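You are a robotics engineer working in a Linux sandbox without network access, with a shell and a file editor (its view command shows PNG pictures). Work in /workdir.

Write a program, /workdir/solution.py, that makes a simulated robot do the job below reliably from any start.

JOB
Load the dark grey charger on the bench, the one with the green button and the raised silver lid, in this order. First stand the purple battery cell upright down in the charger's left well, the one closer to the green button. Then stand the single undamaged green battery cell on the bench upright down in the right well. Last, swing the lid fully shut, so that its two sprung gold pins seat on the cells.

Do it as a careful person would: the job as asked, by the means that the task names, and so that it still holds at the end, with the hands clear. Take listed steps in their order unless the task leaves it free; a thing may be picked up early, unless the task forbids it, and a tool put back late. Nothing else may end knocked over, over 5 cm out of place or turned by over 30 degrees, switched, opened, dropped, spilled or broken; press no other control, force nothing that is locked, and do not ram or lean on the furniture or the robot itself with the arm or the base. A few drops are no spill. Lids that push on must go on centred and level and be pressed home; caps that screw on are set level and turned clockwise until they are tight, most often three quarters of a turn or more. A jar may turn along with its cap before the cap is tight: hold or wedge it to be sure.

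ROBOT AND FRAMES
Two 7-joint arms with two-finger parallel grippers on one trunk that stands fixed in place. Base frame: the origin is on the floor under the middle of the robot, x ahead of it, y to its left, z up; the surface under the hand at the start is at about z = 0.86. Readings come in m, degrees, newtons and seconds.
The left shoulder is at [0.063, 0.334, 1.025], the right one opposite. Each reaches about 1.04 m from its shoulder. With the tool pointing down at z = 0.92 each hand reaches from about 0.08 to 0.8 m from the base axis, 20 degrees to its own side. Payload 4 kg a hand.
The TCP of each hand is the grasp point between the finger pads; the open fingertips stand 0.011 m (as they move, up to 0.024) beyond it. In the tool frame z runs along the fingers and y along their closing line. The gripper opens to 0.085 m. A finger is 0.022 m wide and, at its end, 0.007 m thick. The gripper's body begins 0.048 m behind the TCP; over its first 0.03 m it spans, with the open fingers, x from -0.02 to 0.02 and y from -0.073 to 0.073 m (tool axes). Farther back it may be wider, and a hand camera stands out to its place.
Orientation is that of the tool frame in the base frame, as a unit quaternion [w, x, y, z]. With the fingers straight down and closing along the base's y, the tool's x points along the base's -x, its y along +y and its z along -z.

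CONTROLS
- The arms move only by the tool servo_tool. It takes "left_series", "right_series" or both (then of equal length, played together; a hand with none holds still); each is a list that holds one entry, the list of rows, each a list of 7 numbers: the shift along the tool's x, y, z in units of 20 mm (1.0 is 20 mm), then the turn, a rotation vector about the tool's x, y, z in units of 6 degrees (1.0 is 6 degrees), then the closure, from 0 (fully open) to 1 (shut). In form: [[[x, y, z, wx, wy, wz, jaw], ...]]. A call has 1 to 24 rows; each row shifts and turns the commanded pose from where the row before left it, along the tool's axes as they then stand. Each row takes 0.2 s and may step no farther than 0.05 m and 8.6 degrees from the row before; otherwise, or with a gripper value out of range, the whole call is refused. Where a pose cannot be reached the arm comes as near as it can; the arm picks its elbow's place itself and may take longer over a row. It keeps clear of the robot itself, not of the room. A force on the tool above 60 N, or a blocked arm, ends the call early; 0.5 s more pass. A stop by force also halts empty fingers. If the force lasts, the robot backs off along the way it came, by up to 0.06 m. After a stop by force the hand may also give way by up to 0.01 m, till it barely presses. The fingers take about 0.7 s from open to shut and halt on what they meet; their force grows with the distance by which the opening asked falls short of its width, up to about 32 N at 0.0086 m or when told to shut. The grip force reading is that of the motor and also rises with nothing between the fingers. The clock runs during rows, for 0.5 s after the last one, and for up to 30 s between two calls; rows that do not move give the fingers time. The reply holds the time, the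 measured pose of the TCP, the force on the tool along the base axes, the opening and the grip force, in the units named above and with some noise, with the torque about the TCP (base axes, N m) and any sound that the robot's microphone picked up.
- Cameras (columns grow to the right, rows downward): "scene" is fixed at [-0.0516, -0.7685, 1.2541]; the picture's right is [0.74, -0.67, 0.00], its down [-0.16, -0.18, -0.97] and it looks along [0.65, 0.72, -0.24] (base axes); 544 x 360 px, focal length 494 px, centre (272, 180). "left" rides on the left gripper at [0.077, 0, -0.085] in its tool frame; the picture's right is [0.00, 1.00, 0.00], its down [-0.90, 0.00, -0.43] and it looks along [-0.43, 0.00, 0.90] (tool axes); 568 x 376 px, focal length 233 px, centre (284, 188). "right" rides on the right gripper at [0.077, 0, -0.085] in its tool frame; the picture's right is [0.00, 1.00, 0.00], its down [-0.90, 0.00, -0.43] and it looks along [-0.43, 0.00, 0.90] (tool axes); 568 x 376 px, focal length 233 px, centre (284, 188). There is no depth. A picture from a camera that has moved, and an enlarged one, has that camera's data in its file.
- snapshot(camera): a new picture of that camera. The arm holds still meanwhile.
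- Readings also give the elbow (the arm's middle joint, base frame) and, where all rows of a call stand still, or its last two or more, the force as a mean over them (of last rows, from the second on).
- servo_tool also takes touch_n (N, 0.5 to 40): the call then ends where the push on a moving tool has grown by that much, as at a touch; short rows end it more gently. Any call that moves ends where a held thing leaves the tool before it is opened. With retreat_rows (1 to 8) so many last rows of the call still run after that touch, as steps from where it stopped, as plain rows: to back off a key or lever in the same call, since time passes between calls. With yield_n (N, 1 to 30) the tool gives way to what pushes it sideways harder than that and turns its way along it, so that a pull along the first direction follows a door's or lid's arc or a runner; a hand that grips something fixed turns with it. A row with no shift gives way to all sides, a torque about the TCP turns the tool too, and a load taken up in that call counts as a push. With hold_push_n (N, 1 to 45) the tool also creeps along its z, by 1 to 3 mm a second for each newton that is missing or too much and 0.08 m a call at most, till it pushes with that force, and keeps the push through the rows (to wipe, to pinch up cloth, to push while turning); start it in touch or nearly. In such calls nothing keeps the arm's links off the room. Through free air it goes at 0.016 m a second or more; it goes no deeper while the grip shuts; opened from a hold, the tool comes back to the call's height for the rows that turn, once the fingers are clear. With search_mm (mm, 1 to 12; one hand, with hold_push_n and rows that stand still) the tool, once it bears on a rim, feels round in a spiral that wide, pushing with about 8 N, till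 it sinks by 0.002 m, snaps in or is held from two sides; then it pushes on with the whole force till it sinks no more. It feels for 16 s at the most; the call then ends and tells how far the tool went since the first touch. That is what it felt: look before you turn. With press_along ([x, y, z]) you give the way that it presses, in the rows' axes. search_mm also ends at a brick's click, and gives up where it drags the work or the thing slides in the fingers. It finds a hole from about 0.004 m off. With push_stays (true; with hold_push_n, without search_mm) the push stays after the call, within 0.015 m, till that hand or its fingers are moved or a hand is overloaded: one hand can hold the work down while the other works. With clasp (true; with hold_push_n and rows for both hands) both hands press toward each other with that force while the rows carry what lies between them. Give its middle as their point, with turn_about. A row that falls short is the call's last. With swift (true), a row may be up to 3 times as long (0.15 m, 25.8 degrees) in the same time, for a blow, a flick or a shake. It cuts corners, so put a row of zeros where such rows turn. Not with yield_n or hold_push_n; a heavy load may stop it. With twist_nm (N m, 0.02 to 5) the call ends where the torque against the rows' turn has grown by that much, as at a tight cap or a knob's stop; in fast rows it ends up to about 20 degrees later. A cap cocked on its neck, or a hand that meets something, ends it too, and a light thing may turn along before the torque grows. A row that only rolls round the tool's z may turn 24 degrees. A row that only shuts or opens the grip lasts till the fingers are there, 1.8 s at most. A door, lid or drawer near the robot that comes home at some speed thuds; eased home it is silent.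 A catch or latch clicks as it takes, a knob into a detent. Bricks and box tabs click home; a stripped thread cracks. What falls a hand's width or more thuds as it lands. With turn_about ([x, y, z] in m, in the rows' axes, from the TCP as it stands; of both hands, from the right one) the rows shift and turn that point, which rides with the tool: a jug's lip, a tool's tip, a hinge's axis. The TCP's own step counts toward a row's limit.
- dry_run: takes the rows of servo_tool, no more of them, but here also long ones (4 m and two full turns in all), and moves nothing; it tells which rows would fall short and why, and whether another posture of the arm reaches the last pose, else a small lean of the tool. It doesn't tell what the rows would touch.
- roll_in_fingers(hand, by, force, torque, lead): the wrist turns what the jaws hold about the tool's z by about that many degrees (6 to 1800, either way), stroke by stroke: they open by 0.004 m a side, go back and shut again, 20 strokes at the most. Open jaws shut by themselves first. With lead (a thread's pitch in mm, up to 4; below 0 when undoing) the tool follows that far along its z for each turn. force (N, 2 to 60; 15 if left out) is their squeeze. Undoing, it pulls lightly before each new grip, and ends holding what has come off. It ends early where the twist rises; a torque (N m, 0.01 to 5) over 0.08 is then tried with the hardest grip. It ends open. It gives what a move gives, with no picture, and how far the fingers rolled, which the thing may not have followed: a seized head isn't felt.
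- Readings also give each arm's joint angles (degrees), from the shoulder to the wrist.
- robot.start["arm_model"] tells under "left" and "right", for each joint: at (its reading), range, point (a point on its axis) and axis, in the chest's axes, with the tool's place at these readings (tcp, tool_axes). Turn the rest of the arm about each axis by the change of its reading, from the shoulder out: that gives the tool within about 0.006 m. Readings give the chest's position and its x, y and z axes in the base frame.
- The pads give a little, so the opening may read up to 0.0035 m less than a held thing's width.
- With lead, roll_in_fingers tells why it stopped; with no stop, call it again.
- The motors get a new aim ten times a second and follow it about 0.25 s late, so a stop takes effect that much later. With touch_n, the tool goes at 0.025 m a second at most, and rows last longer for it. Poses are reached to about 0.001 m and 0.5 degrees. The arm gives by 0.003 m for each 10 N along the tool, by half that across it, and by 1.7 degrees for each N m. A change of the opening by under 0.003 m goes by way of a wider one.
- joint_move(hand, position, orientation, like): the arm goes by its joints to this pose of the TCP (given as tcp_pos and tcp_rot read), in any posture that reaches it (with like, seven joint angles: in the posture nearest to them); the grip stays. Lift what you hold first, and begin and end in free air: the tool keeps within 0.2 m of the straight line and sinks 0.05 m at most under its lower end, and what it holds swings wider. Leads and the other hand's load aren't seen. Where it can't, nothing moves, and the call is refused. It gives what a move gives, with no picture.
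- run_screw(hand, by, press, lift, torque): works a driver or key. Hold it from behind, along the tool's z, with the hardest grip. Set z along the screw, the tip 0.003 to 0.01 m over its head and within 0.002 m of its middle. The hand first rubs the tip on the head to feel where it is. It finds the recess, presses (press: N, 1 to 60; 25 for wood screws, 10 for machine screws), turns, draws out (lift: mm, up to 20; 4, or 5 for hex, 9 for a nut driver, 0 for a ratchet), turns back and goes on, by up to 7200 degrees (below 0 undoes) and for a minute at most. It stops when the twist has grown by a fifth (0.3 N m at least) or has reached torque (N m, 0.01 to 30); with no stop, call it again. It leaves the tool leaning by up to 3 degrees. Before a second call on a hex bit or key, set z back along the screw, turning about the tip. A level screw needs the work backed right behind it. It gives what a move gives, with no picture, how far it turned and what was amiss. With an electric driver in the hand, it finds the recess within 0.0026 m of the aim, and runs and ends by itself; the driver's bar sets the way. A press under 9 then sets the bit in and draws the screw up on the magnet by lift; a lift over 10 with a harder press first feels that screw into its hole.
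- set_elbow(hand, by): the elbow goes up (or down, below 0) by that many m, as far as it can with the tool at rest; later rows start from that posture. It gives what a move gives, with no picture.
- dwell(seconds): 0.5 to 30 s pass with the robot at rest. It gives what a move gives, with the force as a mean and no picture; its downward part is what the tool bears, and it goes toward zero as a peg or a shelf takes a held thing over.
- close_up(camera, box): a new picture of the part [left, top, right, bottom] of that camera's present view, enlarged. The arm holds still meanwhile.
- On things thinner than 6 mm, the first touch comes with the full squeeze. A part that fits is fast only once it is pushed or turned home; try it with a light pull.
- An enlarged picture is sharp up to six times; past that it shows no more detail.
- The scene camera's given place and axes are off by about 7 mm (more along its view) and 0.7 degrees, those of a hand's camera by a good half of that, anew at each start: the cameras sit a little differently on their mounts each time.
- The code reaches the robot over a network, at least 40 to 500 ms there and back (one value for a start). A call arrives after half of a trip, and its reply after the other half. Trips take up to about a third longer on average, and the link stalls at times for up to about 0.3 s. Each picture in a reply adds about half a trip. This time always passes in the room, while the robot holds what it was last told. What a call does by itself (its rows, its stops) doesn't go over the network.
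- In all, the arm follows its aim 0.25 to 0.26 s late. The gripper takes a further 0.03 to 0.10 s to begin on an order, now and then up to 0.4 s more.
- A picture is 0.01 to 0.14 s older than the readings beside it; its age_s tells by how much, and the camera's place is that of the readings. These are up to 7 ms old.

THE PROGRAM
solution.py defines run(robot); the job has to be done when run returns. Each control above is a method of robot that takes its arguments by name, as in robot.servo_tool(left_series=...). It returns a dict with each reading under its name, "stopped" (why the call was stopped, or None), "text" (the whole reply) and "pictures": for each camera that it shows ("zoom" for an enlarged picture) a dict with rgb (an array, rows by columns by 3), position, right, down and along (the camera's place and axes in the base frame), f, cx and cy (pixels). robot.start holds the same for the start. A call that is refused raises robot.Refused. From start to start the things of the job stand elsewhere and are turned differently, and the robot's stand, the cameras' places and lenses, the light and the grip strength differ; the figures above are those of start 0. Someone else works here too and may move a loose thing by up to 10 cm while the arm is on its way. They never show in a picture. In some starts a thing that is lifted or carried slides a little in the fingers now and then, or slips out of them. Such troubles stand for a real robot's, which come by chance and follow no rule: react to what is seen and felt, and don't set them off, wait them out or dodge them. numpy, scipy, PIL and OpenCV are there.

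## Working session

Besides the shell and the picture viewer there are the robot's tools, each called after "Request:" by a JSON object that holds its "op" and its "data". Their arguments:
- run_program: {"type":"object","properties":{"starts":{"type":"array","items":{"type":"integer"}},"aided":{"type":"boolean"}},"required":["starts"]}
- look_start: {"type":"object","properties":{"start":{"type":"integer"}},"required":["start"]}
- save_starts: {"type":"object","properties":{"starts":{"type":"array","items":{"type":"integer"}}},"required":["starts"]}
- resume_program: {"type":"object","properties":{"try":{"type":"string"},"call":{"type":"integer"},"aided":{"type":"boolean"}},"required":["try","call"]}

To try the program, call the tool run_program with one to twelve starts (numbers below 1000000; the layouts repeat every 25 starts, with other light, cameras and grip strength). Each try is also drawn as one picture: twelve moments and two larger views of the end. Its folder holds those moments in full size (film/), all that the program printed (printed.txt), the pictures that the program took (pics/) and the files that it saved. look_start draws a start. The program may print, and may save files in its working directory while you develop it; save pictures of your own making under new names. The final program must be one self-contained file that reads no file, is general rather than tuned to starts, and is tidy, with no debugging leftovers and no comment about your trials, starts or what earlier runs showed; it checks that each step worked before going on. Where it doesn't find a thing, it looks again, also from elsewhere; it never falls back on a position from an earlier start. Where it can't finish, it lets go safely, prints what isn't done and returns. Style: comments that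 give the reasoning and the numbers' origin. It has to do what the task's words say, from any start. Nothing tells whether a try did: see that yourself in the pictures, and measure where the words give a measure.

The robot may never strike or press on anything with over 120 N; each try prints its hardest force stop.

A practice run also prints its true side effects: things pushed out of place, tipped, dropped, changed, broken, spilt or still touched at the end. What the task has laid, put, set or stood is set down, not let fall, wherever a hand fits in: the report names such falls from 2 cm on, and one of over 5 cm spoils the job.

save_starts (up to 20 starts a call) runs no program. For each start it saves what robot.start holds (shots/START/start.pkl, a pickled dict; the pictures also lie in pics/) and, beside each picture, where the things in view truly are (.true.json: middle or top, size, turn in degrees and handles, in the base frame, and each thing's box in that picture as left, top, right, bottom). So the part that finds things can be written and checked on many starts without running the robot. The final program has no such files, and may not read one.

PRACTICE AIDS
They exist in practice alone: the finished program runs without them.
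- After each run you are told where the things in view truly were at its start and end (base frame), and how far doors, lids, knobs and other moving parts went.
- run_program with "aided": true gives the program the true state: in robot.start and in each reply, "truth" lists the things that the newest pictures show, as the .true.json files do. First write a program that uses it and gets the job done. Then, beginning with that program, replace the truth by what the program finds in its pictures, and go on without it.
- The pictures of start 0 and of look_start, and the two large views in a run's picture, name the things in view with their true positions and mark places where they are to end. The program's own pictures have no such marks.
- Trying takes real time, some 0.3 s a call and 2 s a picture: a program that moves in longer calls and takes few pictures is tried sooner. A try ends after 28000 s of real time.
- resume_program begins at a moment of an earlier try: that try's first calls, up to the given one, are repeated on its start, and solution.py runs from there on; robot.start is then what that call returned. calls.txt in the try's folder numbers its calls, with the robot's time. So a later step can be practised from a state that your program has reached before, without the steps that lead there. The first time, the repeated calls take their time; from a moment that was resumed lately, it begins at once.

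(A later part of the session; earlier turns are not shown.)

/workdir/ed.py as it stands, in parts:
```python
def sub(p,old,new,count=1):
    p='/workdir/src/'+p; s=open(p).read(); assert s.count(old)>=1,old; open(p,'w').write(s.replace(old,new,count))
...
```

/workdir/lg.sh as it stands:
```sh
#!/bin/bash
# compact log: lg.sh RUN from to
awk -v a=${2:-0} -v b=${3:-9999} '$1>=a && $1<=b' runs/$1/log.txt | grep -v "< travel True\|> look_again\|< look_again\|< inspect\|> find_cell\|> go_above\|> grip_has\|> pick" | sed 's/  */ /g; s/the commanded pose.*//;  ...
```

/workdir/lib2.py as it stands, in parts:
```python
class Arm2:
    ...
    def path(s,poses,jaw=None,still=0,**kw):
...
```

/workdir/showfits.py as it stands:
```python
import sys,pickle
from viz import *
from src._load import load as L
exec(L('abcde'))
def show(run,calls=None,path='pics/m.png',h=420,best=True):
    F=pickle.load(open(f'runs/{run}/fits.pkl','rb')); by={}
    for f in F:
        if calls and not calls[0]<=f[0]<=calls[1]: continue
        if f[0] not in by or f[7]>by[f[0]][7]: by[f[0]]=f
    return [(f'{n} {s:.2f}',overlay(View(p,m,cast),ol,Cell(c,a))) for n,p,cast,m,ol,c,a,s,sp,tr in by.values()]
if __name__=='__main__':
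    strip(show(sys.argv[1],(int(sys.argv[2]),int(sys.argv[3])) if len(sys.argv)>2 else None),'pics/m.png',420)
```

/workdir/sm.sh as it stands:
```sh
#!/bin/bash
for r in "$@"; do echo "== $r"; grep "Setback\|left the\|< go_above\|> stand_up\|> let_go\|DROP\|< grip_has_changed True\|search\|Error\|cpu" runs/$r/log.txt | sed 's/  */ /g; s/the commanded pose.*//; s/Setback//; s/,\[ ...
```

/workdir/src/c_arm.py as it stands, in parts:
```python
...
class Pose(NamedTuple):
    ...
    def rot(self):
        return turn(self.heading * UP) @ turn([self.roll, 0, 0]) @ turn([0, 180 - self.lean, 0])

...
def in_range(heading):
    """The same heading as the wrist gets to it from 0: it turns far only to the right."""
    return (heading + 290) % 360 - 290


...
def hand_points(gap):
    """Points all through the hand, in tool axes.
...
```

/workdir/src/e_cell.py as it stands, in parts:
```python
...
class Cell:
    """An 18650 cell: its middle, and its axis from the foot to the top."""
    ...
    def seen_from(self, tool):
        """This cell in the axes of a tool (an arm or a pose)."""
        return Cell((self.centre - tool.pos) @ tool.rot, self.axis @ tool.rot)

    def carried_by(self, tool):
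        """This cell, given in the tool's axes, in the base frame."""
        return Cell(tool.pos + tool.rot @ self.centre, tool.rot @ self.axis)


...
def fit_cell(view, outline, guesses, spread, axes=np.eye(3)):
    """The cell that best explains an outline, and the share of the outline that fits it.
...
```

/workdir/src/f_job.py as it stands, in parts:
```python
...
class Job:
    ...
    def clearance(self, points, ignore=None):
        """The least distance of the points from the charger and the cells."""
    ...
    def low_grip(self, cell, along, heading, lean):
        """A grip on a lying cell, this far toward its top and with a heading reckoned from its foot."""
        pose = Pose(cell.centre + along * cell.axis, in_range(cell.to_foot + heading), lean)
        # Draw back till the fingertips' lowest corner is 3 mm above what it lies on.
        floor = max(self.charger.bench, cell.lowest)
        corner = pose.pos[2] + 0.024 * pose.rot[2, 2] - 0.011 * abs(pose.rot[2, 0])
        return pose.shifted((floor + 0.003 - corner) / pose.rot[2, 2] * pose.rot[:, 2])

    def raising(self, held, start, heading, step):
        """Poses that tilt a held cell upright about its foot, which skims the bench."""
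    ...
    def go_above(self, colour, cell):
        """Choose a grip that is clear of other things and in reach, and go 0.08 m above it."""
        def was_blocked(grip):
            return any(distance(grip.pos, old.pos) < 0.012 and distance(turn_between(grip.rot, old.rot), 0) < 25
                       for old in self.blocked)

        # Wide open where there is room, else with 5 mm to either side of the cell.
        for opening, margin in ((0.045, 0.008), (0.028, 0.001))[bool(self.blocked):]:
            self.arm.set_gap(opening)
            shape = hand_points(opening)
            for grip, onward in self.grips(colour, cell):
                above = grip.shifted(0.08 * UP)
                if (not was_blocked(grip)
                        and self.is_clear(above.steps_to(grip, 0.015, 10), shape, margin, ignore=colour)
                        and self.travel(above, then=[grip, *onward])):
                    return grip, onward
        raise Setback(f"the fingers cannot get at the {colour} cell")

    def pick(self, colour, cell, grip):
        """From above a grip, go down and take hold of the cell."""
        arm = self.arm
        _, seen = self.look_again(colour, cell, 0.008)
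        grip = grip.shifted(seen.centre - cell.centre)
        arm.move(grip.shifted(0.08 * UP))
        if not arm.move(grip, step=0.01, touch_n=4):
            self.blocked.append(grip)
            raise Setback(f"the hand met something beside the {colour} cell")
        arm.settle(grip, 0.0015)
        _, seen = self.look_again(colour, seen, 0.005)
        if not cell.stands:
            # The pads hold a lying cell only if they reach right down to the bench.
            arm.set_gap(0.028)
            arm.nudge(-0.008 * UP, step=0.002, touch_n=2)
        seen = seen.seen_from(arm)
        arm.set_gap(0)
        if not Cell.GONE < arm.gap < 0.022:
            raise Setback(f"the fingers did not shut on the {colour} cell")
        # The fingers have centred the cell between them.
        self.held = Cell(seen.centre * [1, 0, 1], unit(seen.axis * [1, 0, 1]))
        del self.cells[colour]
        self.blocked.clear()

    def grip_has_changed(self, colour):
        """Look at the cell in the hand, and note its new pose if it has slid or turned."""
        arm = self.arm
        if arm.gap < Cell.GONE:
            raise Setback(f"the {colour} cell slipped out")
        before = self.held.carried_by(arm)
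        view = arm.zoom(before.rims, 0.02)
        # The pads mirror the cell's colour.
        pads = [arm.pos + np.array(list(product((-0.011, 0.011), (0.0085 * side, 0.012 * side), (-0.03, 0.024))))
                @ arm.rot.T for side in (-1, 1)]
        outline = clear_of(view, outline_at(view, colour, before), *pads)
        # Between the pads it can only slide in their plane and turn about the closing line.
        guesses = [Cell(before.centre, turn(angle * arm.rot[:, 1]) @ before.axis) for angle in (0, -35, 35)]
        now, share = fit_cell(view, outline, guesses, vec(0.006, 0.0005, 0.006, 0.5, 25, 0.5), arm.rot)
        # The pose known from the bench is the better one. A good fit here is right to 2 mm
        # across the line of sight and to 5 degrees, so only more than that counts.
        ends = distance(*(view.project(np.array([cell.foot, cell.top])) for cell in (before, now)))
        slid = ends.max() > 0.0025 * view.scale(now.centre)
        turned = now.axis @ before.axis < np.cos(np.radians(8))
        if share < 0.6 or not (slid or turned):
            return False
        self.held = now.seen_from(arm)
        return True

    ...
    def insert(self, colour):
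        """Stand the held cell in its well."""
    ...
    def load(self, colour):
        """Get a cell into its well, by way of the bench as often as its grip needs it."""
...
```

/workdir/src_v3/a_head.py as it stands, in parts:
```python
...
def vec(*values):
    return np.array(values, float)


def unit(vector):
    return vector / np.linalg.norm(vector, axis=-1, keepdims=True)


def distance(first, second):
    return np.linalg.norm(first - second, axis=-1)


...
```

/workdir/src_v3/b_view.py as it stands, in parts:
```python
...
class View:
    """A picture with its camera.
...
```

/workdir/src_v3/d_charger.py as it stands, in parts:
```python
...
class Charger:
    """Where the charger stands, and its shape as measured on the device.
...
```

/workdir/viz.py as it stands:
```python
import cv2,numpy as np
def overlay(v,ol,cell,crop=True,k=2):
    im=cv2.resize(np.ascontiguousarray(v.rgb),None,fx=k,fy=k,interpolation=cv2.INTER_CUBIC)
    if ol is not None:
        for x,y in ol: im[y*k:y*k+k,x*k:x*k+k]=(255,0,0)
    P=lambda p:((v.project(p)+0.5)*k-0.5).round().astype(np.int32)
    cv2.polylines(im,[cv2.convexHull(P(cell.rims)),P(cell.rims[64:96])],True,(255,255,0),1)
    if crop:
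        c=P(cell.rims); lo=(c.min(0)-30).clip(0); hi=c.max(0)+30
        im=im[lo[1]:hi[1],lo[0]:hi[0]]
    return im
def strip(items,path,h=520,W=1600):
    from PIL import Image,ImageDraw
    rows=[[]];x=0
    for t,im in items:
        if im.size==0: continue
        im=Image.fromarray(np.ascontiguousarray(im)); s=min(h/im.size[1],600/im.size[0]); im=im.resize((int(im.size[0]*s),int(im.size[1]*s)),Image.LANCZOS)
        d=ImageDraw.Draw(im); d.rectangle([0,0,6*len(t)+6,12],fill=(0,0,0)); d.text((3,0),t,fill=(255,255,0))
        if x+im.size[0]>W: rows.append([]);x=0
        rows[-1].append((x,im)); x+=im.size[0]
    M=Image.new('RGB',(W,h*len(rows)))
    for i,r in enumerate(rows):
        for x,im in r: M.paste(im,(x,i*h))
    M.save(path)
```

```bash
cd /workdir && ls runs/022_start56; (./lg.sh 022_start56 478 492 170; echo ...; ./lg.sh 022_start56 512 518 170; echo ...;  ./lg.sh 022_start56 560 568 170; echo ...; ./lg.sh 022_start56 608 612 170; echo ...; ./lg.sh 022_start56 632 646 170) | grep -v "dry:\|travel False"; grep -c thud runs/022_start5*/log.txt
```

```text
calls.txt
film
film.png
fits.pkl
log.txt
pics
printed.txt
solution.py
478 728.0 > insert purple
478 728.0 > travel Pose([ 629.9 -106.2 1052.2],-0,18)
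482 732.5 fit Cell([ 628.9 -108.9 1022.1] ax [ -1. -1. 100.] tilt 0.7) 1.00 err [-1.1 -0.9 2.1] tilt 0
482 732.5 < grip_has_changed True
482 732.5 > travel Pose([ 631.4 -105. 1052.5],-0,17)
485 734.8 fit Cell([ 629.8 -105.9 1023.8] ax [ 0. -1. 100.] tilt 0.6) 1.00 err [-0.2 -0.9 1.8] tilt 1
485 734.8 < grip_has_changed False
486 739.7 servo {'touch_n': 3} [ 631.1 -104.5 972.1] F [ 0.1 0.6 -0.4] 0.0182 
488 740.8 fit Cell([ 626.7 -105.8 944.4] ax [ -6. -1. 100.] tilt 3.7) 1.00 err [-3.3 -0.8 3.4] tilt 1
488 740.8 < grip_has_changed False
489 745.3 servo {'touch_n': 3} [ 631.1 -104.9 934.5] F [ 0.2 -1. 1.8] 0.0182 stopped in row 14 (right hand): TOUCH; 
489 745.3 > let_go purple 0.026
491 748.3 > is_seated purple
491 748.3 > travel Pose([ 630.1 -106.2 1024.2],-0,18)
...
512 774.7 > insert green
512 774.7 > travel Pose([ 629. -146.2 1051.6],-0,18)
514 776.7 DROP at row 0 of 4 Pose([ 558. -206.9 1021.6],-0,18)
515 778.4 servo {} [ 630.5 -145.7 1052.1] F [ 0.8 -0.5 0.3] 0.0002 heard: thud
516 780.1 ! grip_has_changed Setback('the green cell slipped out')
516 780.1 ! insert Setback('the green cell slipped out')
516 780.1 > free_hand green
518 782.4 > is_seated green
518 782.4 > travel Pose([ 629.8 -146.2 1024.2],-0,18)
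...
560 857.6 > insert green
560 857.6 ! insert Setback('the green cell needs another grip')
560 857.6 > free_hand green
560 857.6 > put_down green
560 857.6 > travel Pose([ 449.5 -164.8 943.2],-225,-0)
566 863.7 fit Cell([ 449.3 -164.3 928.7] ax [ 71. -71. 1.] tilt 89.6) 1.00 err [-0.7 0.7 0.7] tilt 90
566 863.7 < grip_has_changed False
567 868.6 servo {'touch_n': 3} [ 449.8 -163.6 884.3] F [-0.3 0.2 0.2] 0.0179 stopped in row 17 (right hand): TOUCH; 
567 868.6 > let_go green 0.04
...
608 936.0 > stand_up green -45.31
610 940.1 fit Cell([ 430.6 -143.7 896.6] ax [ 2. -5. 100.] tilt 3.2) 0.82 err [ 0.6 -1.7 0.6] tilt 1
610 940.1 < grip_has_changed False
611 942.2 servo {'touch_n': 3} [ 417.5 -131. 928.8] F [-0.6 0.3 0.7] 0.0179 stopped in row 3 (right hand): TOUCH; 
611 942.2 > let_go green 0.04
...
635 973.5 fit Cell([ 626.7 -147.7 1024.8] ax [ 2. 0. 100.] tilt 0.9) 0.94 err [-1.3 -0.7 2.8] tilt 0
635 973.5 < grip_has_changed False
636 978.5 servo {'touch_n': 3} [ 631.2 -146.8 970.8] F [-0.2 -0.3 -0.9] 0.0177 
640 981.8 fit Cell([ 629.7 -147.1 941.3] ax [ 2. 0. 100.] tilt 1.0) 1.00 err [-0.3 -1.1 0.3] tilt 0
640 981.8 < grip_has_changed False
641 986.5 servo {'touch_n': 3} [ 629.2 -145.8 934.9] F [-0.3 0.6 0.8] 0.0177 stopped in row 15 (right hand): TOUCH; 
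641 986.5 > let_go green 0.026
643 989.5 > is_seated green
643 989.5 > travel Pose([ 629.8 -146.2 1024.2],-0,18)
646 990.9 fit Cell([ 629. -146.7 908.3] ax [ -2. -1. 100.] tilt 1.1) 1.00 err [-0. -0.7 4.3] tilt 0
646 990.9 < is_seated True
646 990.9 > is_seated purple
646 990.9 > travel Pose([ 630.1 -106.2 1024.2],-0,18)
runs/022_start54/log.txt:2
runs/022_start56/log.txt:5
runs/022_start57/log.txt:2
runs/022_start58/log.txt:1
```

```bash
cd /workdir && for a in "022_start56 535 553" "022_start54 72 85" "022_start56 228 242"; do set -- $a; echo "== $a"; awk -v a=$2 -v b=$3 '$1>=a && $1<=b' runs/$1/log.txt | awk '/< find_cell/{p=1} p' | grep -v "travel False\|> go_above" | sed 's/  */ /g; s/(1 is at the shoulder)//; s/; short by.*//; s/row [0-9, ]* (//' | cut -c1-90 | awk '{printf "%s%s", ($3=="dry:"?" ":"\n"), $0}' | cut -c1-140 | head -16; echo; done
```

```text
== 022_start56 535 553

549 835.0 < find_cell Cell([ 541.3 -280.9 870.3] ax [ 6. -100. 0.] tilt 90.0)
550 836.5 > travel Pose([ 541.3 -280.9 968.2],-267,0)
553 846.8 < travel True
553 846.8 < go_above [Pose([ 541.3 -280.9 888.2],-267,0),[]]
553 846.8 > pick green Cell([ 541.3 -280.9 870.3] ax [ 6. -100. 0.] tilt 90.0) Pose([ 541.
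553 846.8 > look_again green Cell([ 541.3 -280.9 870.3] ax [ 6. -100. 0.] tilt 90.0) 0.008

== 022_start54 72 85

 81 105.6 < find_cell Cell([592.6 47. 869.5] ax [ 57. -82. 0.] tilt 90.0)
 82 107.0 > travel Pose([586. 56.5 969.6],-235,-30)
 85 116.4 < travel True
 85 116.4 < go_above [Pose([586. 56.5 889.6],-235,-30),[]]
 85 116.4 > pick purple Cell([592.6 47. 869.5] ax [ 57. -82. 0.] tilt 90.0) Pose([586. 56.
 85 116.4 > look_again purple Cell([592.6 47. 869.5] ax [ 57. -82. 0.] tilt 90.0) 0.008

== 022_start56 228 242

238 334.7 < find_cell Cell([ 544.1 -109.1 870.3] ax [ 71. -70. 0.] tilt 90.0)
239 336.1 > travel Pose([ 535.8 -100.9 970.5],-225,-30)
242 345.0 < travel True
242 345.0 < go_above [Pose([ 535.8 -100.9 890.5],-225,-30),[]]
242 345.0 > pick purple Cell([ 544.1 -109.1 870.3] ax [ 71. -70. 0.] tilt 90.0) Pose([ 535
242 345.0 > look_again purple Cell([ 544.1 -109.1 870.3] ax [ 71. -70. 0.] tilt 90.0) 0.00
```

```bash
cd /workdir && cat > t_slide.py <<'EOF'
import glob,pickle,sys
from src._load import load as L
exec(L('abcde'))
np.set_printoptions(precision=1,suppress=True,linewidth=200)
CAM=np.array([[0,1,0],[-0.9035,0,-0.4286],[-0.4286,0,0.9035]]).T
for f in sorted(glob.glob('runs/02[02]*/fits.pkl'))+sorted(glob.glob('runs/017*/fits.pkl')):
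    prev=None
    for n,p,cast,m,ol,c,a,s,sp,tr in pickle.load(open(f,'rb')):
        if abs(sp[1]-0.0005)>1e-9 or sp[4]!=25: continue
        ts=[v for k,v in tr.items() if 'battery' in k]
        if not ts: continue
        t=min(ts,key=lambda t:distance(c,t['centre']))
        ax=np.array([p['right'],p['down'],p['along']]).T; R=ax@CAM.T; pos=np.array(p['position'])-R@vec(0.077,0,-0.085)
        tc=(np.array(t['centre'])-pos)@R*1000; fc=(c-pos)@R*1000; al=a@R
        along=-tc@al; lat=tc@np.cross(al,[0,1,0])
        if along>33 or t['tilt'] not in (0,1,2,90,89) : print(f[5:16],n,'true',tc,'along %.1f lat %.1f'%(along,lat),'tilt',t['tilt'],'| fit-true',fc-tc,'tilt %.1f'%Cell(c,a).tilt,'%.2f'%s)
EOF
python3 t_slide.py | head -50
```

```text
020_start54 259 true [19.2  0.6 33.1] along 34.0 lat -17.6 tilt 0 | fit-true [-1.1  0.1  2.1] tilt 2.5 0.88
020_start54 566 true [20.3 -0.7 33.6] along 35.9 lat -15.9 tilt 0 | fit-true [-0.8  1.1  1.4] tilt 0.4 0.88
020_start56 265 true [20.3  0.2 33.5] along 35.6 lat -16.3 tilt 0 | fit-true [-1.2 -0.2  2.2] tilt 1.0 0.89
020_start56 270 true [20.4  0.7 33.4] along 35.7 lat -15.9 tilt 1 | fit-true [-1.2 -0.7  2.1] tilt 0.4 0.89
020_start56 572 true [17.8  0.9 34.7] along 37.6 lat -10.3 tilt 4 | fit-true [ 1.3 -0.9  0.2] tilt 12.7 0.88
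020_start56 577 true [18.   0.2 34.5] along 35.2 lat -16.7 tilt 9 | fit-true [-1.1 -0.1  2.3] tilt 10.7 0.92
020_start56 582 true [17.8  0.6 34.7] along 34.8 lat -17.6 tilt 2 | fit-true [-1.3 -0.6  2.6] tilt 1.1 0.85
020_start56 670 true [19.1  0.9 34.7] along 36.9 lat -14.5 tilt 5 | fit-true [-1.2 -0.8  1.7] tilt 5.0 0.89
020_start57 96 true [19.6  0.5 34.6] along 35.9 lat -17.2 tilt 0 | fit-true [-0.6 -0.7 -0.6] tilt 0.8 0.91
020_start57 124 true [14.5  0.2 46. ] along 48.2 lat -1.2 tilt 1 | fit-true [ 1.2 -1.  -2.1] tilt 1.1 0.99
020_start57 128 true [15.   0.1 46.4] along 48.8 lat -1.3 tilt 1 | fit-true [ 0.4 -0.9 -1.9] tilt 0.8 0.98
020_start57 132 true [15.7  0.6 48.5] along 51.0 lat 0.4 tilt 0 | fit-true [ 1.5 -1.2 -3.7] tilt 1.6 1.00
020_start57 139 true [14.4  0.6 45.6] along 47.8 lat -1.1 tilt 1 | fit-true [-0.5 -1.1  0.3] tilt 0.6 0.96
020_start57 249 true [19.8  0.2 30.1] along 31.6 lat -17.3 tilt 4 | fit-true [-1.2 -0.4 -0.5] tilt 3.2 0.89
020_start58 241 true [18.4  0.2 34. ] along 34.4 lat -17.6 tilt 0 | fit-true [-0.1 -0.5  1.6] tilt 0.9 1.00
022_start54 171 true [15.2  0.5 48. ] along 50.4 lat -0.7 tilt 1 | fit-true [ 0.8 -0.5 -1. ] tilt 0.3 1.00
022_start54 175 true [16.1  1.2 48.5] along 51.2 lat -0.3 tilt 1 | fit-true [-0.  -1.2 -1.3] tilt 0.6 1.00
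022_start54 178 true [16.2  0.6 47.5] along 50.2 lat 1.6 tilt 1 | fit-true [ 0.6 -0.6 -1.1] tilt 1.3 1.00
022_start56 177 true [17.7  1.  39.9] along 37.9 lat -21.6 tilt 2 | fit-true [-1.  -1.7 -0.3] tilt 1.6 0.99
022_start56 179 true [17.5  0.5 40.4] along 38.3 lat -21.7 tilt 1 | fit-true [-0.6 -1.1 -1.2] tilt 0.7 0.96
022_start56 301 true [19.3  0.4 35.1] along 35.7 lat -18.0 tilt 2 | fit-true [-1.7 -0.6  0.7] tilt 0.4 0.90
022_start56 371 true [ 2.9 -0.6 19.4] along -11.0 lat 16.2 tilt 86 | fit-true [ 0.3  0.1 -0.6] tilt 86.0 1.00
022_start56 457 true [21.2  0.8 34.3] along 36.3 lat -17.5 tilt 1 | fit-true [-1.6 -0.5  0.9] tilt 2.5 0.90
022_start56 610 true [20.9  0.9 34.3] along 35.7 lat -18.3 tilt 1 | fit-true [-1.4 -0.7  1. ] tilt 3.2 0.82
022_start57 97 true [16.5  1.9 46.7] along 47.2 lat -15.3 tilt 2 | fit-true [-2.  -0.9  0.2] tilt 2.6 1.00
022_start57 203 true [19.9 -0.5 34. ] along 35.3 lat -17.4 tilt 0 | fit-true [-2.   0.5 -0.8] tilt 1.7 1.00
022_start57 229 true [14.8  0.8 47.6] along 49.8 lat -1.3 tilt 2 | fit-true [ 0.3  0.4 -1.9] tilt 2.2 1.00
022_start57 233 true [14.7  1.5 47.5] along 49.7 lat -1.6 tilt 2 | fit-true [ 0.1 -0.3 -1.2] tilt 2.5 1.00
022_start57 238 true [15.5  1.1 48. ] along 50.5 lat 0.7 tilt 2 | fit-true [ 0.5  0.1 -3.3] tilt 2.5 1.00
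022_start57 246 true [11.8  0.5 46.8] along 48.1 lat 3.1 tilt 8 | fit-true [-0.8 -0.6 -0.7] tilt 8.5 0.94
022_start57 251 true [11.1  0.1 46.6] along 47.9 lat 1.2 tilt 1 | fit-true [-0.8 -0.3 -0.6] tilt 1.5 1.00
022_start57 280 true [16.8  0.6 51.3] along 54.0 lat -0.8 tilt 0 | fit-true [ 0.5 -0.6 -2.3] tilt 0.6 1.00
022_start57 284 true [17.3  0.3 51.9] along 54.7 lat -0.8 tilt 0 | fit-true [-0.2 -0.3 -2.3] tilt 0.8 1.00
022_start57 289 true [17.1 -0.1 51.7] along 54.4 lat 0.6 tilt 0 | fit-true [ 1.   0.1 -3.2] tilt 1.4 1.00
022_start58 159 true [14.1 -0.2 42.3] along 44.1 lat -6.3 tilt 1 | fit-true [ 1.9 -0.2  3.2] tilt 8.5 0.91
022_start58 161 true [14.4 -0.  42.3] along 44.0 lat -7.6 tilt 9 | fit-true [ 0.9 -0.4  3.4] tilt 1.9 0.95
017_start54 383 true [-13.9  -0.8  29.1] along 26.5 lat 18.4 tilt 35 | fit-true [-2.   1.   6.9] tilt 31.4 0.73
017_start54 392 true [-16.9  -0.2  31.4] along 35.6 lat -2.0 tilt 0 | fit-true [-3.8  0.5 14.8] tilt 35.1 0.51
017_start56 177 true [-12.8  -0.3  28.6] along 27.1 lat 15.6 tilt 8 | fit-true [ 13.1   0.  -16.5] tilt 0.8 0.63
017_start56 322 true [13.6 -0.  38.9] along 41.2 lat -0.7 tilt 1 | fit-true [ 1.1 -0.2 -2.9] tilt 1.6 0.95
017_start56 325 true [14.   0.8 39.5] along 41.9 lat -0.5 tilt 0 | fit-true [ 0.8 -1.1 -3.6] tilt 0.2 0.95
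017_start56 329 true [13.8  0.8 39.1] along 41.5 lat -0.6 tilt 0 | fit-true [ 0.3 -1.2 -0.1] tilt 0.3 1.00
017_start57 144 true [-14.6  -0.1  29.3] along 32.6 lat 2.0 tilt 20 | fit-true [ 11.5  -1.  -10.1] tilt 14.4 0.50
017_start57 315 true [-11.9   0.1  32.3] along 25.4 lat 23.2 tilt 29 | fit-true [-12.4  -0.6  13.4] tilt 31.8 0.70
```

```bash
cd /workdir && cat src/_load.py; cat > t_raise.py <<'EOF'
from src._load import load as L
exec(L('abcdef'))
np.set_printoptions(precision=3,suppress=True,linewidth=200)
j=Job.__new__(Job); j.cells={}
for org,c,a in (((0.63,-0.125,0.9),(0.5413,-0.2809),(0.06,-1)),((0.68,-0.075,0.9),(0.5926,0.047),(0.57,-0.82)),((0.63,-0.125,0.9),(0.5441,-0.1091),(0.71,-0.7))):
    j.charger=Charger(vec(*org),0); cell=Cell(vec(*c,0.8691),unit(vec(*a,0)))
    to_top=in_range(cell.to_foot+180); print('top',to_top)
    for heading in (to_top,0,-45,-90,-135):
        row=[]
        for lean in (-35,-45,-55,-25,-15):
            g=j.low_grip(cell,0.02,180,lean); held=cell.seen_from(g); sh=np.r_[hand_points(0.04),held.rims]
            P=[p.pos+sh@p.rot.T for p in j.raising(held,g,heading,8)]
            cl=[j.clearance(p) for p in P]
            row.append('%4.0f@%2d/%3.0f'%(min(cl)*1000,np.argmin(cl),min(p[:,2].min() for p in P)*1000-860))
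        print('%5.0f'%heading,*row)
EOF
python3 t_raise.py
```

```text
import glob,os
def load(parts=None):
    src=''
    for f in sorted(glob.glob(os.path.dirname(__file__)+'/[a-z]_*.py')):
        if parts is None or os.path.basename(f)[0] in parts: src+=open(f).read().rstrip('\n')+'\n'
    return src
top -86.56636963754954
  -87    0@ 0/  4    0@ 0/  4    0@ 0/  4    0@11/  4    0@11/-10
    0    0@ 0/  4    0@ 0/  4    0@ 0/  4   23@ 0/  4   50@ 8/-10
  -45    0@ 0/  4    0@ 0/  4    0@ 0/  4   30@ 0/  4   34@ 8/-10
  -90    0@ 0/  4    0@ 0/  4    0@ 0/  4    1@11/  4    0@11/-10
 -135    0@ 0/  4    0@ 0/  4    0@ 0/  4    0@ 8/  4    0@ 7/-10
top -55.19598824728678
  -55    0@ 0/  4    0@ 0/  4    0@ 0/  4    0@ 0/  4    0@ 0/-10
    0    0@ 0/  4    0@ 0/  4    0@ 0/  4    0@ 0/  4    0@ 0/-10
  -45    0@ 0/  4    0@ 0/  4    0@ 0/  4    0@ 0/  4    0@ 0/-10
  -90    0@ 0/  4    0@ 0/  4    0@ 0/  4    0@ 0/  4    1@ 0/-10
 -135    0@ 0/  4    0@ 0/  4    0@ 0/  4    0@ 0/  4    0@ 0/-10
top -44.59365376669098
  -45    0@ 0/  4    0@ 0/  4    0@ 0/  4    0@ 0/  4    0@ 0/-10
    0    0@ 0/  4    0@ 0/  4    0@ 0/  4    0@ 0/  4    0@ 0/-10
  -45    0@ 0/  4    0@ 0/  4    0@ 0/  4    0@ 0/  4    0@ 0/-10
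  -90    0@ 0/  4    0@ 0/  4    0@ 0/  4    0@ 0/  4    0@ 0/-10
 -135    0@ 0/  4    0@ 0/  4    0@ 0/  4    0@ 0/  4    0@ 0/-10
```

```bash
cd /workdir && cat > /tmp/e2.py <<'EOF'
import sys; sys.path.insert(0,'/workdir')
from ed import *
C='c_arm.py'; F='f_job.py'; E='e_cell.py'
sub(F,'''        # The fingers have centred the cell between them.
        self.held = Cell(seen.centre * [1, 0, 1], unit(seen.axis * [1, 0, 1]))
''','''        self.held = seen.between_pads()
''')
sub(F,"self.held = now.seen_from(arm)","self.held = now.seen_from(arm).between_pads()")
sub(E,'''    def carried_by(self, tool):''','''    def between_pads(self):
        """This cell, given in the tool's axes, as the shut fingers centre it."""
        return Cell(self.centre * [1, 0, 1], unit(self.axis * [1, 0, 1]))

    def carried_by(self, tool):''')
sub(F,"((0.045, 0.008), (0.028, 0.001))","((0.045, 0.005), (0.028, 0.001))")
EOF
python3 /tmp/e2.py && python3 mk.py all dev/hooks.py && echo ok
```

```text
ok
```

Request:
{"op": "run_program", "data": {"starts": [56,53], "aided": true}}

```text
start 56: the program ran to its end; ended at 165 s after 119 calls; force stops 0; side effects: none; picture: runs/023_start56/film.png
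truly, at the start (base frame, m): purple battery cell middle [0.446, -0.005, 0.892], turned 67.0 degrees; left charger well top [0.63, -0.105, 0.872], turned 180.0 degrees; green battery cell middle [0.535, -0.226, 0.892], turned 80.0 degrees; right charger well top [0.63, -0.145, 0.872], turned 180.0 degrees; charger lid middle [0.717, -0.125, 1.004], turned to 100.0 degrees (shut 0.0, open 100.0); charger start button middle [0.605, -0.016, 0.904], slid to -0.0 (shut 0.0, open 0.004); charger mode switch middle [0.662, -0.029, 0.912], turned to 0.0 degrees (shut -60.0, open 60.0); marker pen middle [0.68, 0.197, 0.869], turned -96.0 degrees
truly, at the end (base frame, m): purple battery cell middle [0.63, -0.106, 0.904], turned 67.0 degrees; left charger well top [0.63, -0.105, 0.872], turned 180.0 degrees; green battery cell middle [0.631, -0.145, 0.904], turned 80.0 degrees; right charger well top [0.63, -0.145, 0.872], turned 180.0 degrees; charger lid middle [0.649, -0.125, 0.954], turned to -0.0 degrees (shut 0.0, open 100.0); charger start button middle [0.605, -0.016, 0.904], slid to -0.0 (shut 0.0, open 0.004); module tray middle [0.512, 0.407, 0.87], turned 180.0 degrees; charger mode switch middle [0.662, -0.029, 0.912], turned to 0.0 degrees (shut -60.0, open 60.0); kitchen scale tare button middle [0.659, 0.502, 0.879], slid to -0.0 (shut 0.0, open 0.002)
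truly, parts that move: charger lid turns from 0 (shut) to 100 (open) degrees: 100 at the start, -0 to 100 on the way, -0 at the end; charger start button slides from 0 (shut) to 4 (open) mm: -0 at the start, -0 to -0 on the way, -0 at the end; charger mode switch turns from -60 (shut) to 60 (open) degrees: 0 at the start, 0 to 0 on the way, 0 at the end; kitchen scale tare button slides from 0 (shut) to 2 (open) mm: -0 at the start, -0 to -0 on the way, -0 at the end; charger left contact pin slides from 0 (shut) to 4 (open) mm: -0 at the start, -0 to 2.5 on the way, 2.4 at the end; charger right contact pin slides from 0 (shut) to 4 (open) mm: -0 at the start, -0 to 2.4 on the way, 2.4 at the end; scan button slides from 0 (shut) to 4 (open) mm: -0 at the start, -0 to -0 on the way, -0 at the end
Done: both cells are in their wells and the lid is latched.

start 53: the program ran to its end; ended at 402 s after 283 calls; force stops 0; side effects: none; picture: runs/023_start53/film.png
truly, at the start (base frame, m): purple battery cell middle [0.52, -0.054, 0.892], turned 10.0 degrees; left charger well top [0.68, -0.105, 0.872], turned -180.0 degrees; green battery cell middle [0.502, -0.143, 0.892], turned 102.0 degrees; right charger well top [0.68, -0.145, 0.872], turned -180.0 degrees; charger lid middle [0.767, -0.125, 1.004], turned to 100.0 degrees (shut 0.0, open 100.0); tin lid middle [0.58, -0.6, 1.068], turned -90.0 degrees; charger start button middle [0.655, -0.016, 0.904], slid to -0.0 (shut 0.0, open 0.004); sponge middle [0.4, -0.62, 0.976]; quarantine tin middle [0.58, -0.6, 1.014], turned -90.0 degrees; charger mode switch middle [0.712, -0.029, 0.912], turned to 0.0 degrees (shut -60.0, open 60.0)
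truly, at the end (base frame, m): purple battery cell middle [0.681, -0.104, 0.904], turned 9.0 degrees; left charger well top [0.68, -0.105, 0.872], turned -180.0 degrees; green battery cell middle [0.681, -0.145, 0.904], turned -135.0 degrees; right charger well top [0.68, -0.145, 0.872], turned -180.0 degrees; charger lid middle [0.699, -0.125, 0.954], turned to -0.0 degrees (shut 0.0, open 100.0); module tray middle [0.562, 0.433, 0.87], turned -180.0 degrees; charger start button middle [0.655, -0.016, 0.904], slid to -0.0 (shut 0.0, open 0.004); charger mode switch middle [0.712, -0.029, 0.912], turned to 0.0 degrees (shut -60.0, open 60.0)
truly, parts that move: charger lid turns from 0 (shut) to 100 (open) degrees: 100 at the start, -0 to 100 on the way, -0 at the end; charger start button slides from 0 (shut) to 4 (open) mm: -0 at the start, -0 to -0 on the way, -0 at the end; charger mode switch turns from -60 (shut) to 60 (open) degrees: 0 at the start, 0 to 0 on the way, 0 at the end; charger right contact pin slides from 0 (shut) to 4 (open) mm: -0 at the start, -0 to 2.4 on the way, 2.4 at the end; charger left contact pin slides from 0 (shut) to 4 (open) mm: -0 at the start, -0 to 2.5 on the way, 2.4 at the end
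Trying again: the green cell slipped out.
Trying again: the green cell did not come upright.
Trying again: the green cell did not come upright.
Trying again: the green cell slipped out.
Trying again: the green cell is no longer where it was.
Done: both cells are in their wells and the lid is latched.
```

```bash
cd /workdir && ./sm.sh 023_start53 023_start56; grep -n "no longer" -B4 runs/023_start53/log.txt | sed 's/  */ /g' | cut -c1-170 | head -8; grep "no longer" -B3 runs/022_start56/log.txt | sed 's/  */ /g' | cut -c1-170 | head -4
```

```text
== 023_start53
 33 36.0 < go_above [Pose([520.5 -53.6 921.5],0,18)
 46 55.8 > let_go purple 0.026
 63 73.9 < go_above [Pose([ 502.5 -142.5 921.5],0,18)
 71 84.5 ! grip_has_changed ('the green cell slipped out')
106 132.6 < go_above [Pose([ 532. -149.4 889.5],-134,-35)
113 142.5 > stand_up green -90
114 145.4 servo {} [ 564.4 -134.2 930.5] F [-1. 2.2 -1.1] 0.0002 stopped in row 10 (right hand): the
114 145.4 ! stand_up ('the green cell did not come upright')
146 193.1 < go_above [Pose([ 546.2 -160.4 888.3],-118,-45)
154 203.7 > stand_up green -90
155 207.0 servo {} [ 574.9 -117.9 939.5] F [-1.8 1.7 -1.1] 0.0001 stopped in row 13 (right hand): th
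155 207.0 ! stand_up ('the green cell did not come upright')
188 262.5 < go_above [Pose([ 563.6 -165.1 886.3],-104,-55)
195 272.3 > stand_up green -103.9
196 276.2 ! grip_has_changed ('the green cell slipped out')
196 276.2 ! stand_up ('the green cell slipped out')
218 306.0 ! look_again ('the green cell is no longer where it was')
231 324.8 < go_above [Pose([ 578.1 -101.2 921.5],0,18)
241 335.9 < grip_has_changed True
248 350.1 servo {'hold_push_n': 5, 'search_mm': 5} [ 677.8 -144.4 934.9] F [ 0.7 -0.5 0.8] 0.0181 st
248 350.1 > let_go green 0.026
283 401.6 cpu 14.0
== 023_start56
 34 39.5 < go_above [Pose([446.3 -6.1 921.4],-0,18)
 44 52.6 < grip_has_changed True
 54 68.2 > let_go purple 0.026
 71 87.3 < go_above [Pose([ 535.3 -227.2 921.4],-0,18)
 84 109.3 > let_go green 0.026
119 165.1 cpu 4.3
282-214 297.9 > travel Pose([ 545.4 -109.3 1167.2],-188,0)
283-217 306.0 < travel True
284-217 306.0 > look_again green Cell([ 499.2 -102.6 1033.3] ax [ 88. -13. 46.] tilt 62.9) 0.02
285-218 306.0 fit Cell([ 499.2 -102.6 1033.3] ax [ 88. -13. 46.] tilt 62.9) 0.00 err [-77.8 -0.6 141.3] tilt 0
286:218 306.0 ! look_again Setback('the green cell is no longer where it was')
287:218 306.0 ! right_way_up Setback('the green cell is no longer where it was')
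288:218 306.0 ! find_cell Setback('the green cell is no longer where it was')
135 182.9 servo {'touch_n': 4} [526.8 -47.6 891.2] F [ 0.4 0. -0.8] 0.0453 
135 182.9 > look_again purple Cell([498.4 -52.7 870.3] ax [98. 18. 0.] tilt 90.0) 0.005
136 182.9 fit Cell([481.9 -50.3 870.3] ax [98. 19. 0.] tilt 90.0) 0.71 err [36.9 5.7 1.3] tilt 90
136 182.9 ! look_again Setback('the purple cell is no longer where it was')
```

```bash
cd /workdir && ./lg.sh 023_start53 197 214 150 | grep -v "dry:\|travel False"; python3 showfits.py 023_start53 205 229
```

```text
198 278.6 servo {} [584.3 -80.1 941. ] F [-0.4 0.7 0.3] 0.0262 right hand out of reach, approached as far as the arm can: row 1 (row 1: joint 6 at its
198 278.6 > travel Pose([ 360. -80. 1170.],0,18)
200 279.9 servo {} [583.4 -80.6 951.4] F [-1.2 0. -0.3] 0.0262 right hand out of reach, approached as far as the arm can: row 1 (row 1: joint 6 at its
203 286.1 > inspect green Cell([ 627.3 -105.1 841.2] ax [ 7. 0. 100.] tilt 3.8)
203 286.1 > travel Pose([ 627.3 -105.1 1000.5],0,18)
207 290.8 fit Cell([ 564.9 -101. 893. ] ax [ 0. 0. 100.] tilt 0.0) 0.47 err [-12.1 1. 1. ] tilt 0
207 290.8 fit Cell([ 560.5 -112.6 869.6] ax [89. 45. 0.] tilt 90.0) 0.24 err [-16.5 -10.6 -22.4] tilt 0
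207 290.8 fit Cell([ 499.2 -102.6 1033.3] ax [ 88. -13. 46.] tilt 62.9) 1.00 err [-77.8 -0.6 141.3] tilt 0
207 290.8 > right_way_up green Cell([ 499.2 -102.6 1033.3] ax [ 88. -13. 46.] tilt 62.9)
207 290.8 > travel Pose([ 360. -80. 1170.],0,18)
211 297.9 > travel Pose([ 545.4 -109.3 1167.2],-188,20)
212 297.9 > travel Pose([ 545.4 -109.3 1167.2],-223,20)
213 297.9 > travel Pose([ 545.4 -109.3 1167.2],-153,20)
214 297.9 > travel Pose([ 545.4 -109.3 1167.2],-188,0)
```

View /workdir/pics/m.png

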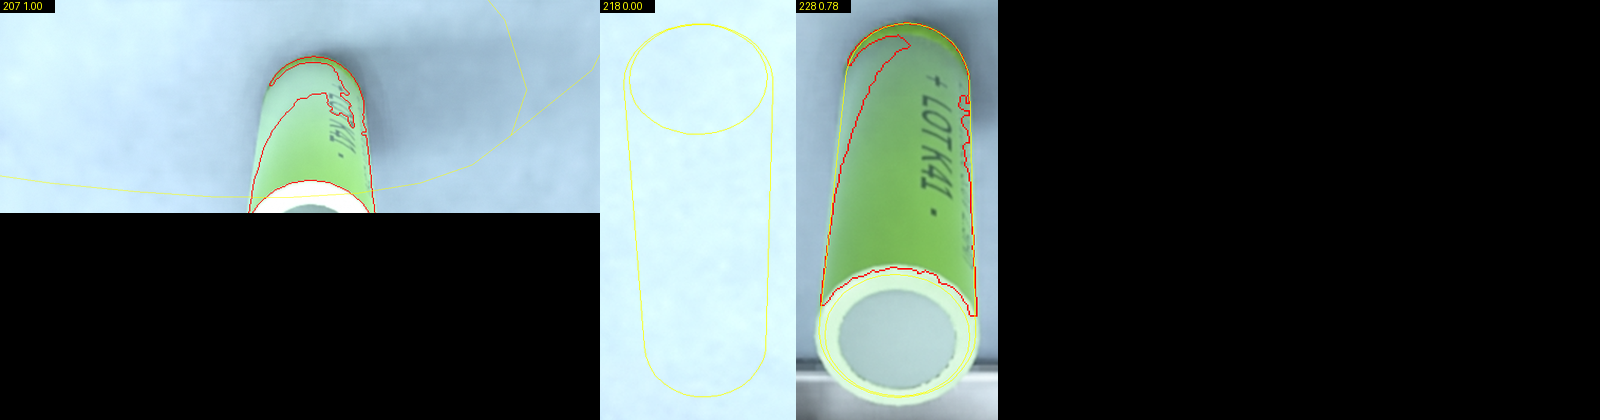

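```bash
cd /workdir && cat > t_glint.py <<'EOF'
import glob,pickle,sys
from src._load import load as L
exec(L('abcde'))
np.set_printoptions(precision=2,suppress=True,linewidth=200)
def hull_outline(ol):
    h=cv2.convexHull(ol.astype(np.int32))[:,0]
    return np.concatenate([np.linspace(a,b,max(1,int(round(distance(a,b)))),endpoint=False) for a,b in zip(h,np.roll(h,-1,0))])
rows=[]
for f in sorted(glob.glob('runs/*/fits.pkl')):
    if int(f[5:8])<12: continue
    seen=set(); k=0
    for n,p,cast,m,ol,c,a,s,sp,tr in pickle.load(open(f,'rb')):
        kind={(0.01,10):'again',(0.0005,0):'seated',(0.05,0):'insp'}.get((round(sp[0],4),sp[5]))
        ts=[v for kk,v in tr.items() if 'battery' in kk]
        if not kind or not ts or len(ol)<15: continue
        t=min(ts,key=lambda t:distance(c,t['centre']))
        if t['tilt']>3 or distance(c,t['centre'])>0.015: continue
        v=View(p,m,cast); cell=Cell(c,a)
        c2,s2=fit_cell(v,hull_outline(ol),[cell],sp)
        rows.append((kind,f[5:16],n,s,s2,(c-t['centre'])*1000,(c2.centre-t['centre'])*1000))
for kind in ('insp','again','seated'):
    R=[r for r in rows if r[0]==kind]
    print(kind,len(R),'raw',np.percentile([r[3] for r in R],[0,2,10,50]),'hull',np.percentile([r[4] for r in R],[0,2,10,50]),
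      'err raw',np.percentile([np.hypot(*r[5][:2]) for r in R],[50,90,100]),'hull',np.percentile([np.hypot(*r[6][:2]) for r in R],[50,90,100]))
    for r in sorted(R,key=lambda r:r[3])[:4]: print('   ',r[1],r[2],'%.2f %.2f'%r[3:5],r[5],r[6])
EOF
time python3 t_glint.py
```

```text
insp 64 raw [0.47 0.69 0.83 0.94] hull [0.63 0.78 0.85 0.89] err raw [ 0.97  1.51 12.11] hull [ 0.96  1.38 12.56]
    023_start53 207 0.47 0.63 [-12.07   0.98   1.03] [-12.52   0.97   1.03]
    023_start53 60 0.68 0.84 [0.46 0.47 1.03] [0.76 0.63 1.03]
    023_start53 228 0.73 0.87 [1.11 0.85 1.03] [1.22 0.9  1.03]
    022_start58 32 0.75 0.86 [-1.2   0.33  0.71] [-1.41  0.2   0.71]
again 112 raw [0.67 0.76 0.87 0.98] hull [0.85 0.86 0.86 0.97] err raw [0.84 1.24 1.53] hull [0.9  1.3  1.73]
    023_start53 235 0.67 0.87 [1.09 0.97 1.03] [0.86 0.95 1.03]
    023_start53 67 0.75 0.90 [0.97 0.87 1.03] [1.11 0.88 1.03]
    023_start53 232 0.75 0.90 [0.68 0.85 1.03] [1.13 0.84 1.03]
    023_start53 64 0.79 0.89 [0.44 0.38 1.03] [0.72 0.42 1.03]
seated 52 raw [0.86 0.88 0.95 1.  ] hull [0.58 0.63 0.64 0.67] err raw [0.84 1.69 1.95] hull [1.13 1.93 2.41]
    020_start54 297 0.86 0.78 [0.25 0.02 0.74] [-0.1   0.12  1.83]
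    020_start58 504 0.87 0.67 [-1.78  0.55 -0.19] [-2.17 -0.55  0.04]
    022_start58 202 0.92 0.69 [-0.68  0.62  0.26] [-0.64  0.15  0.73]
    022_start58 85 0.94 0.72 [-0.64  0.65 -0.59] [-0.92  0.85 -0.77]
real	0m12.071s
user	0m11.471s
sys	0m0.512s
```

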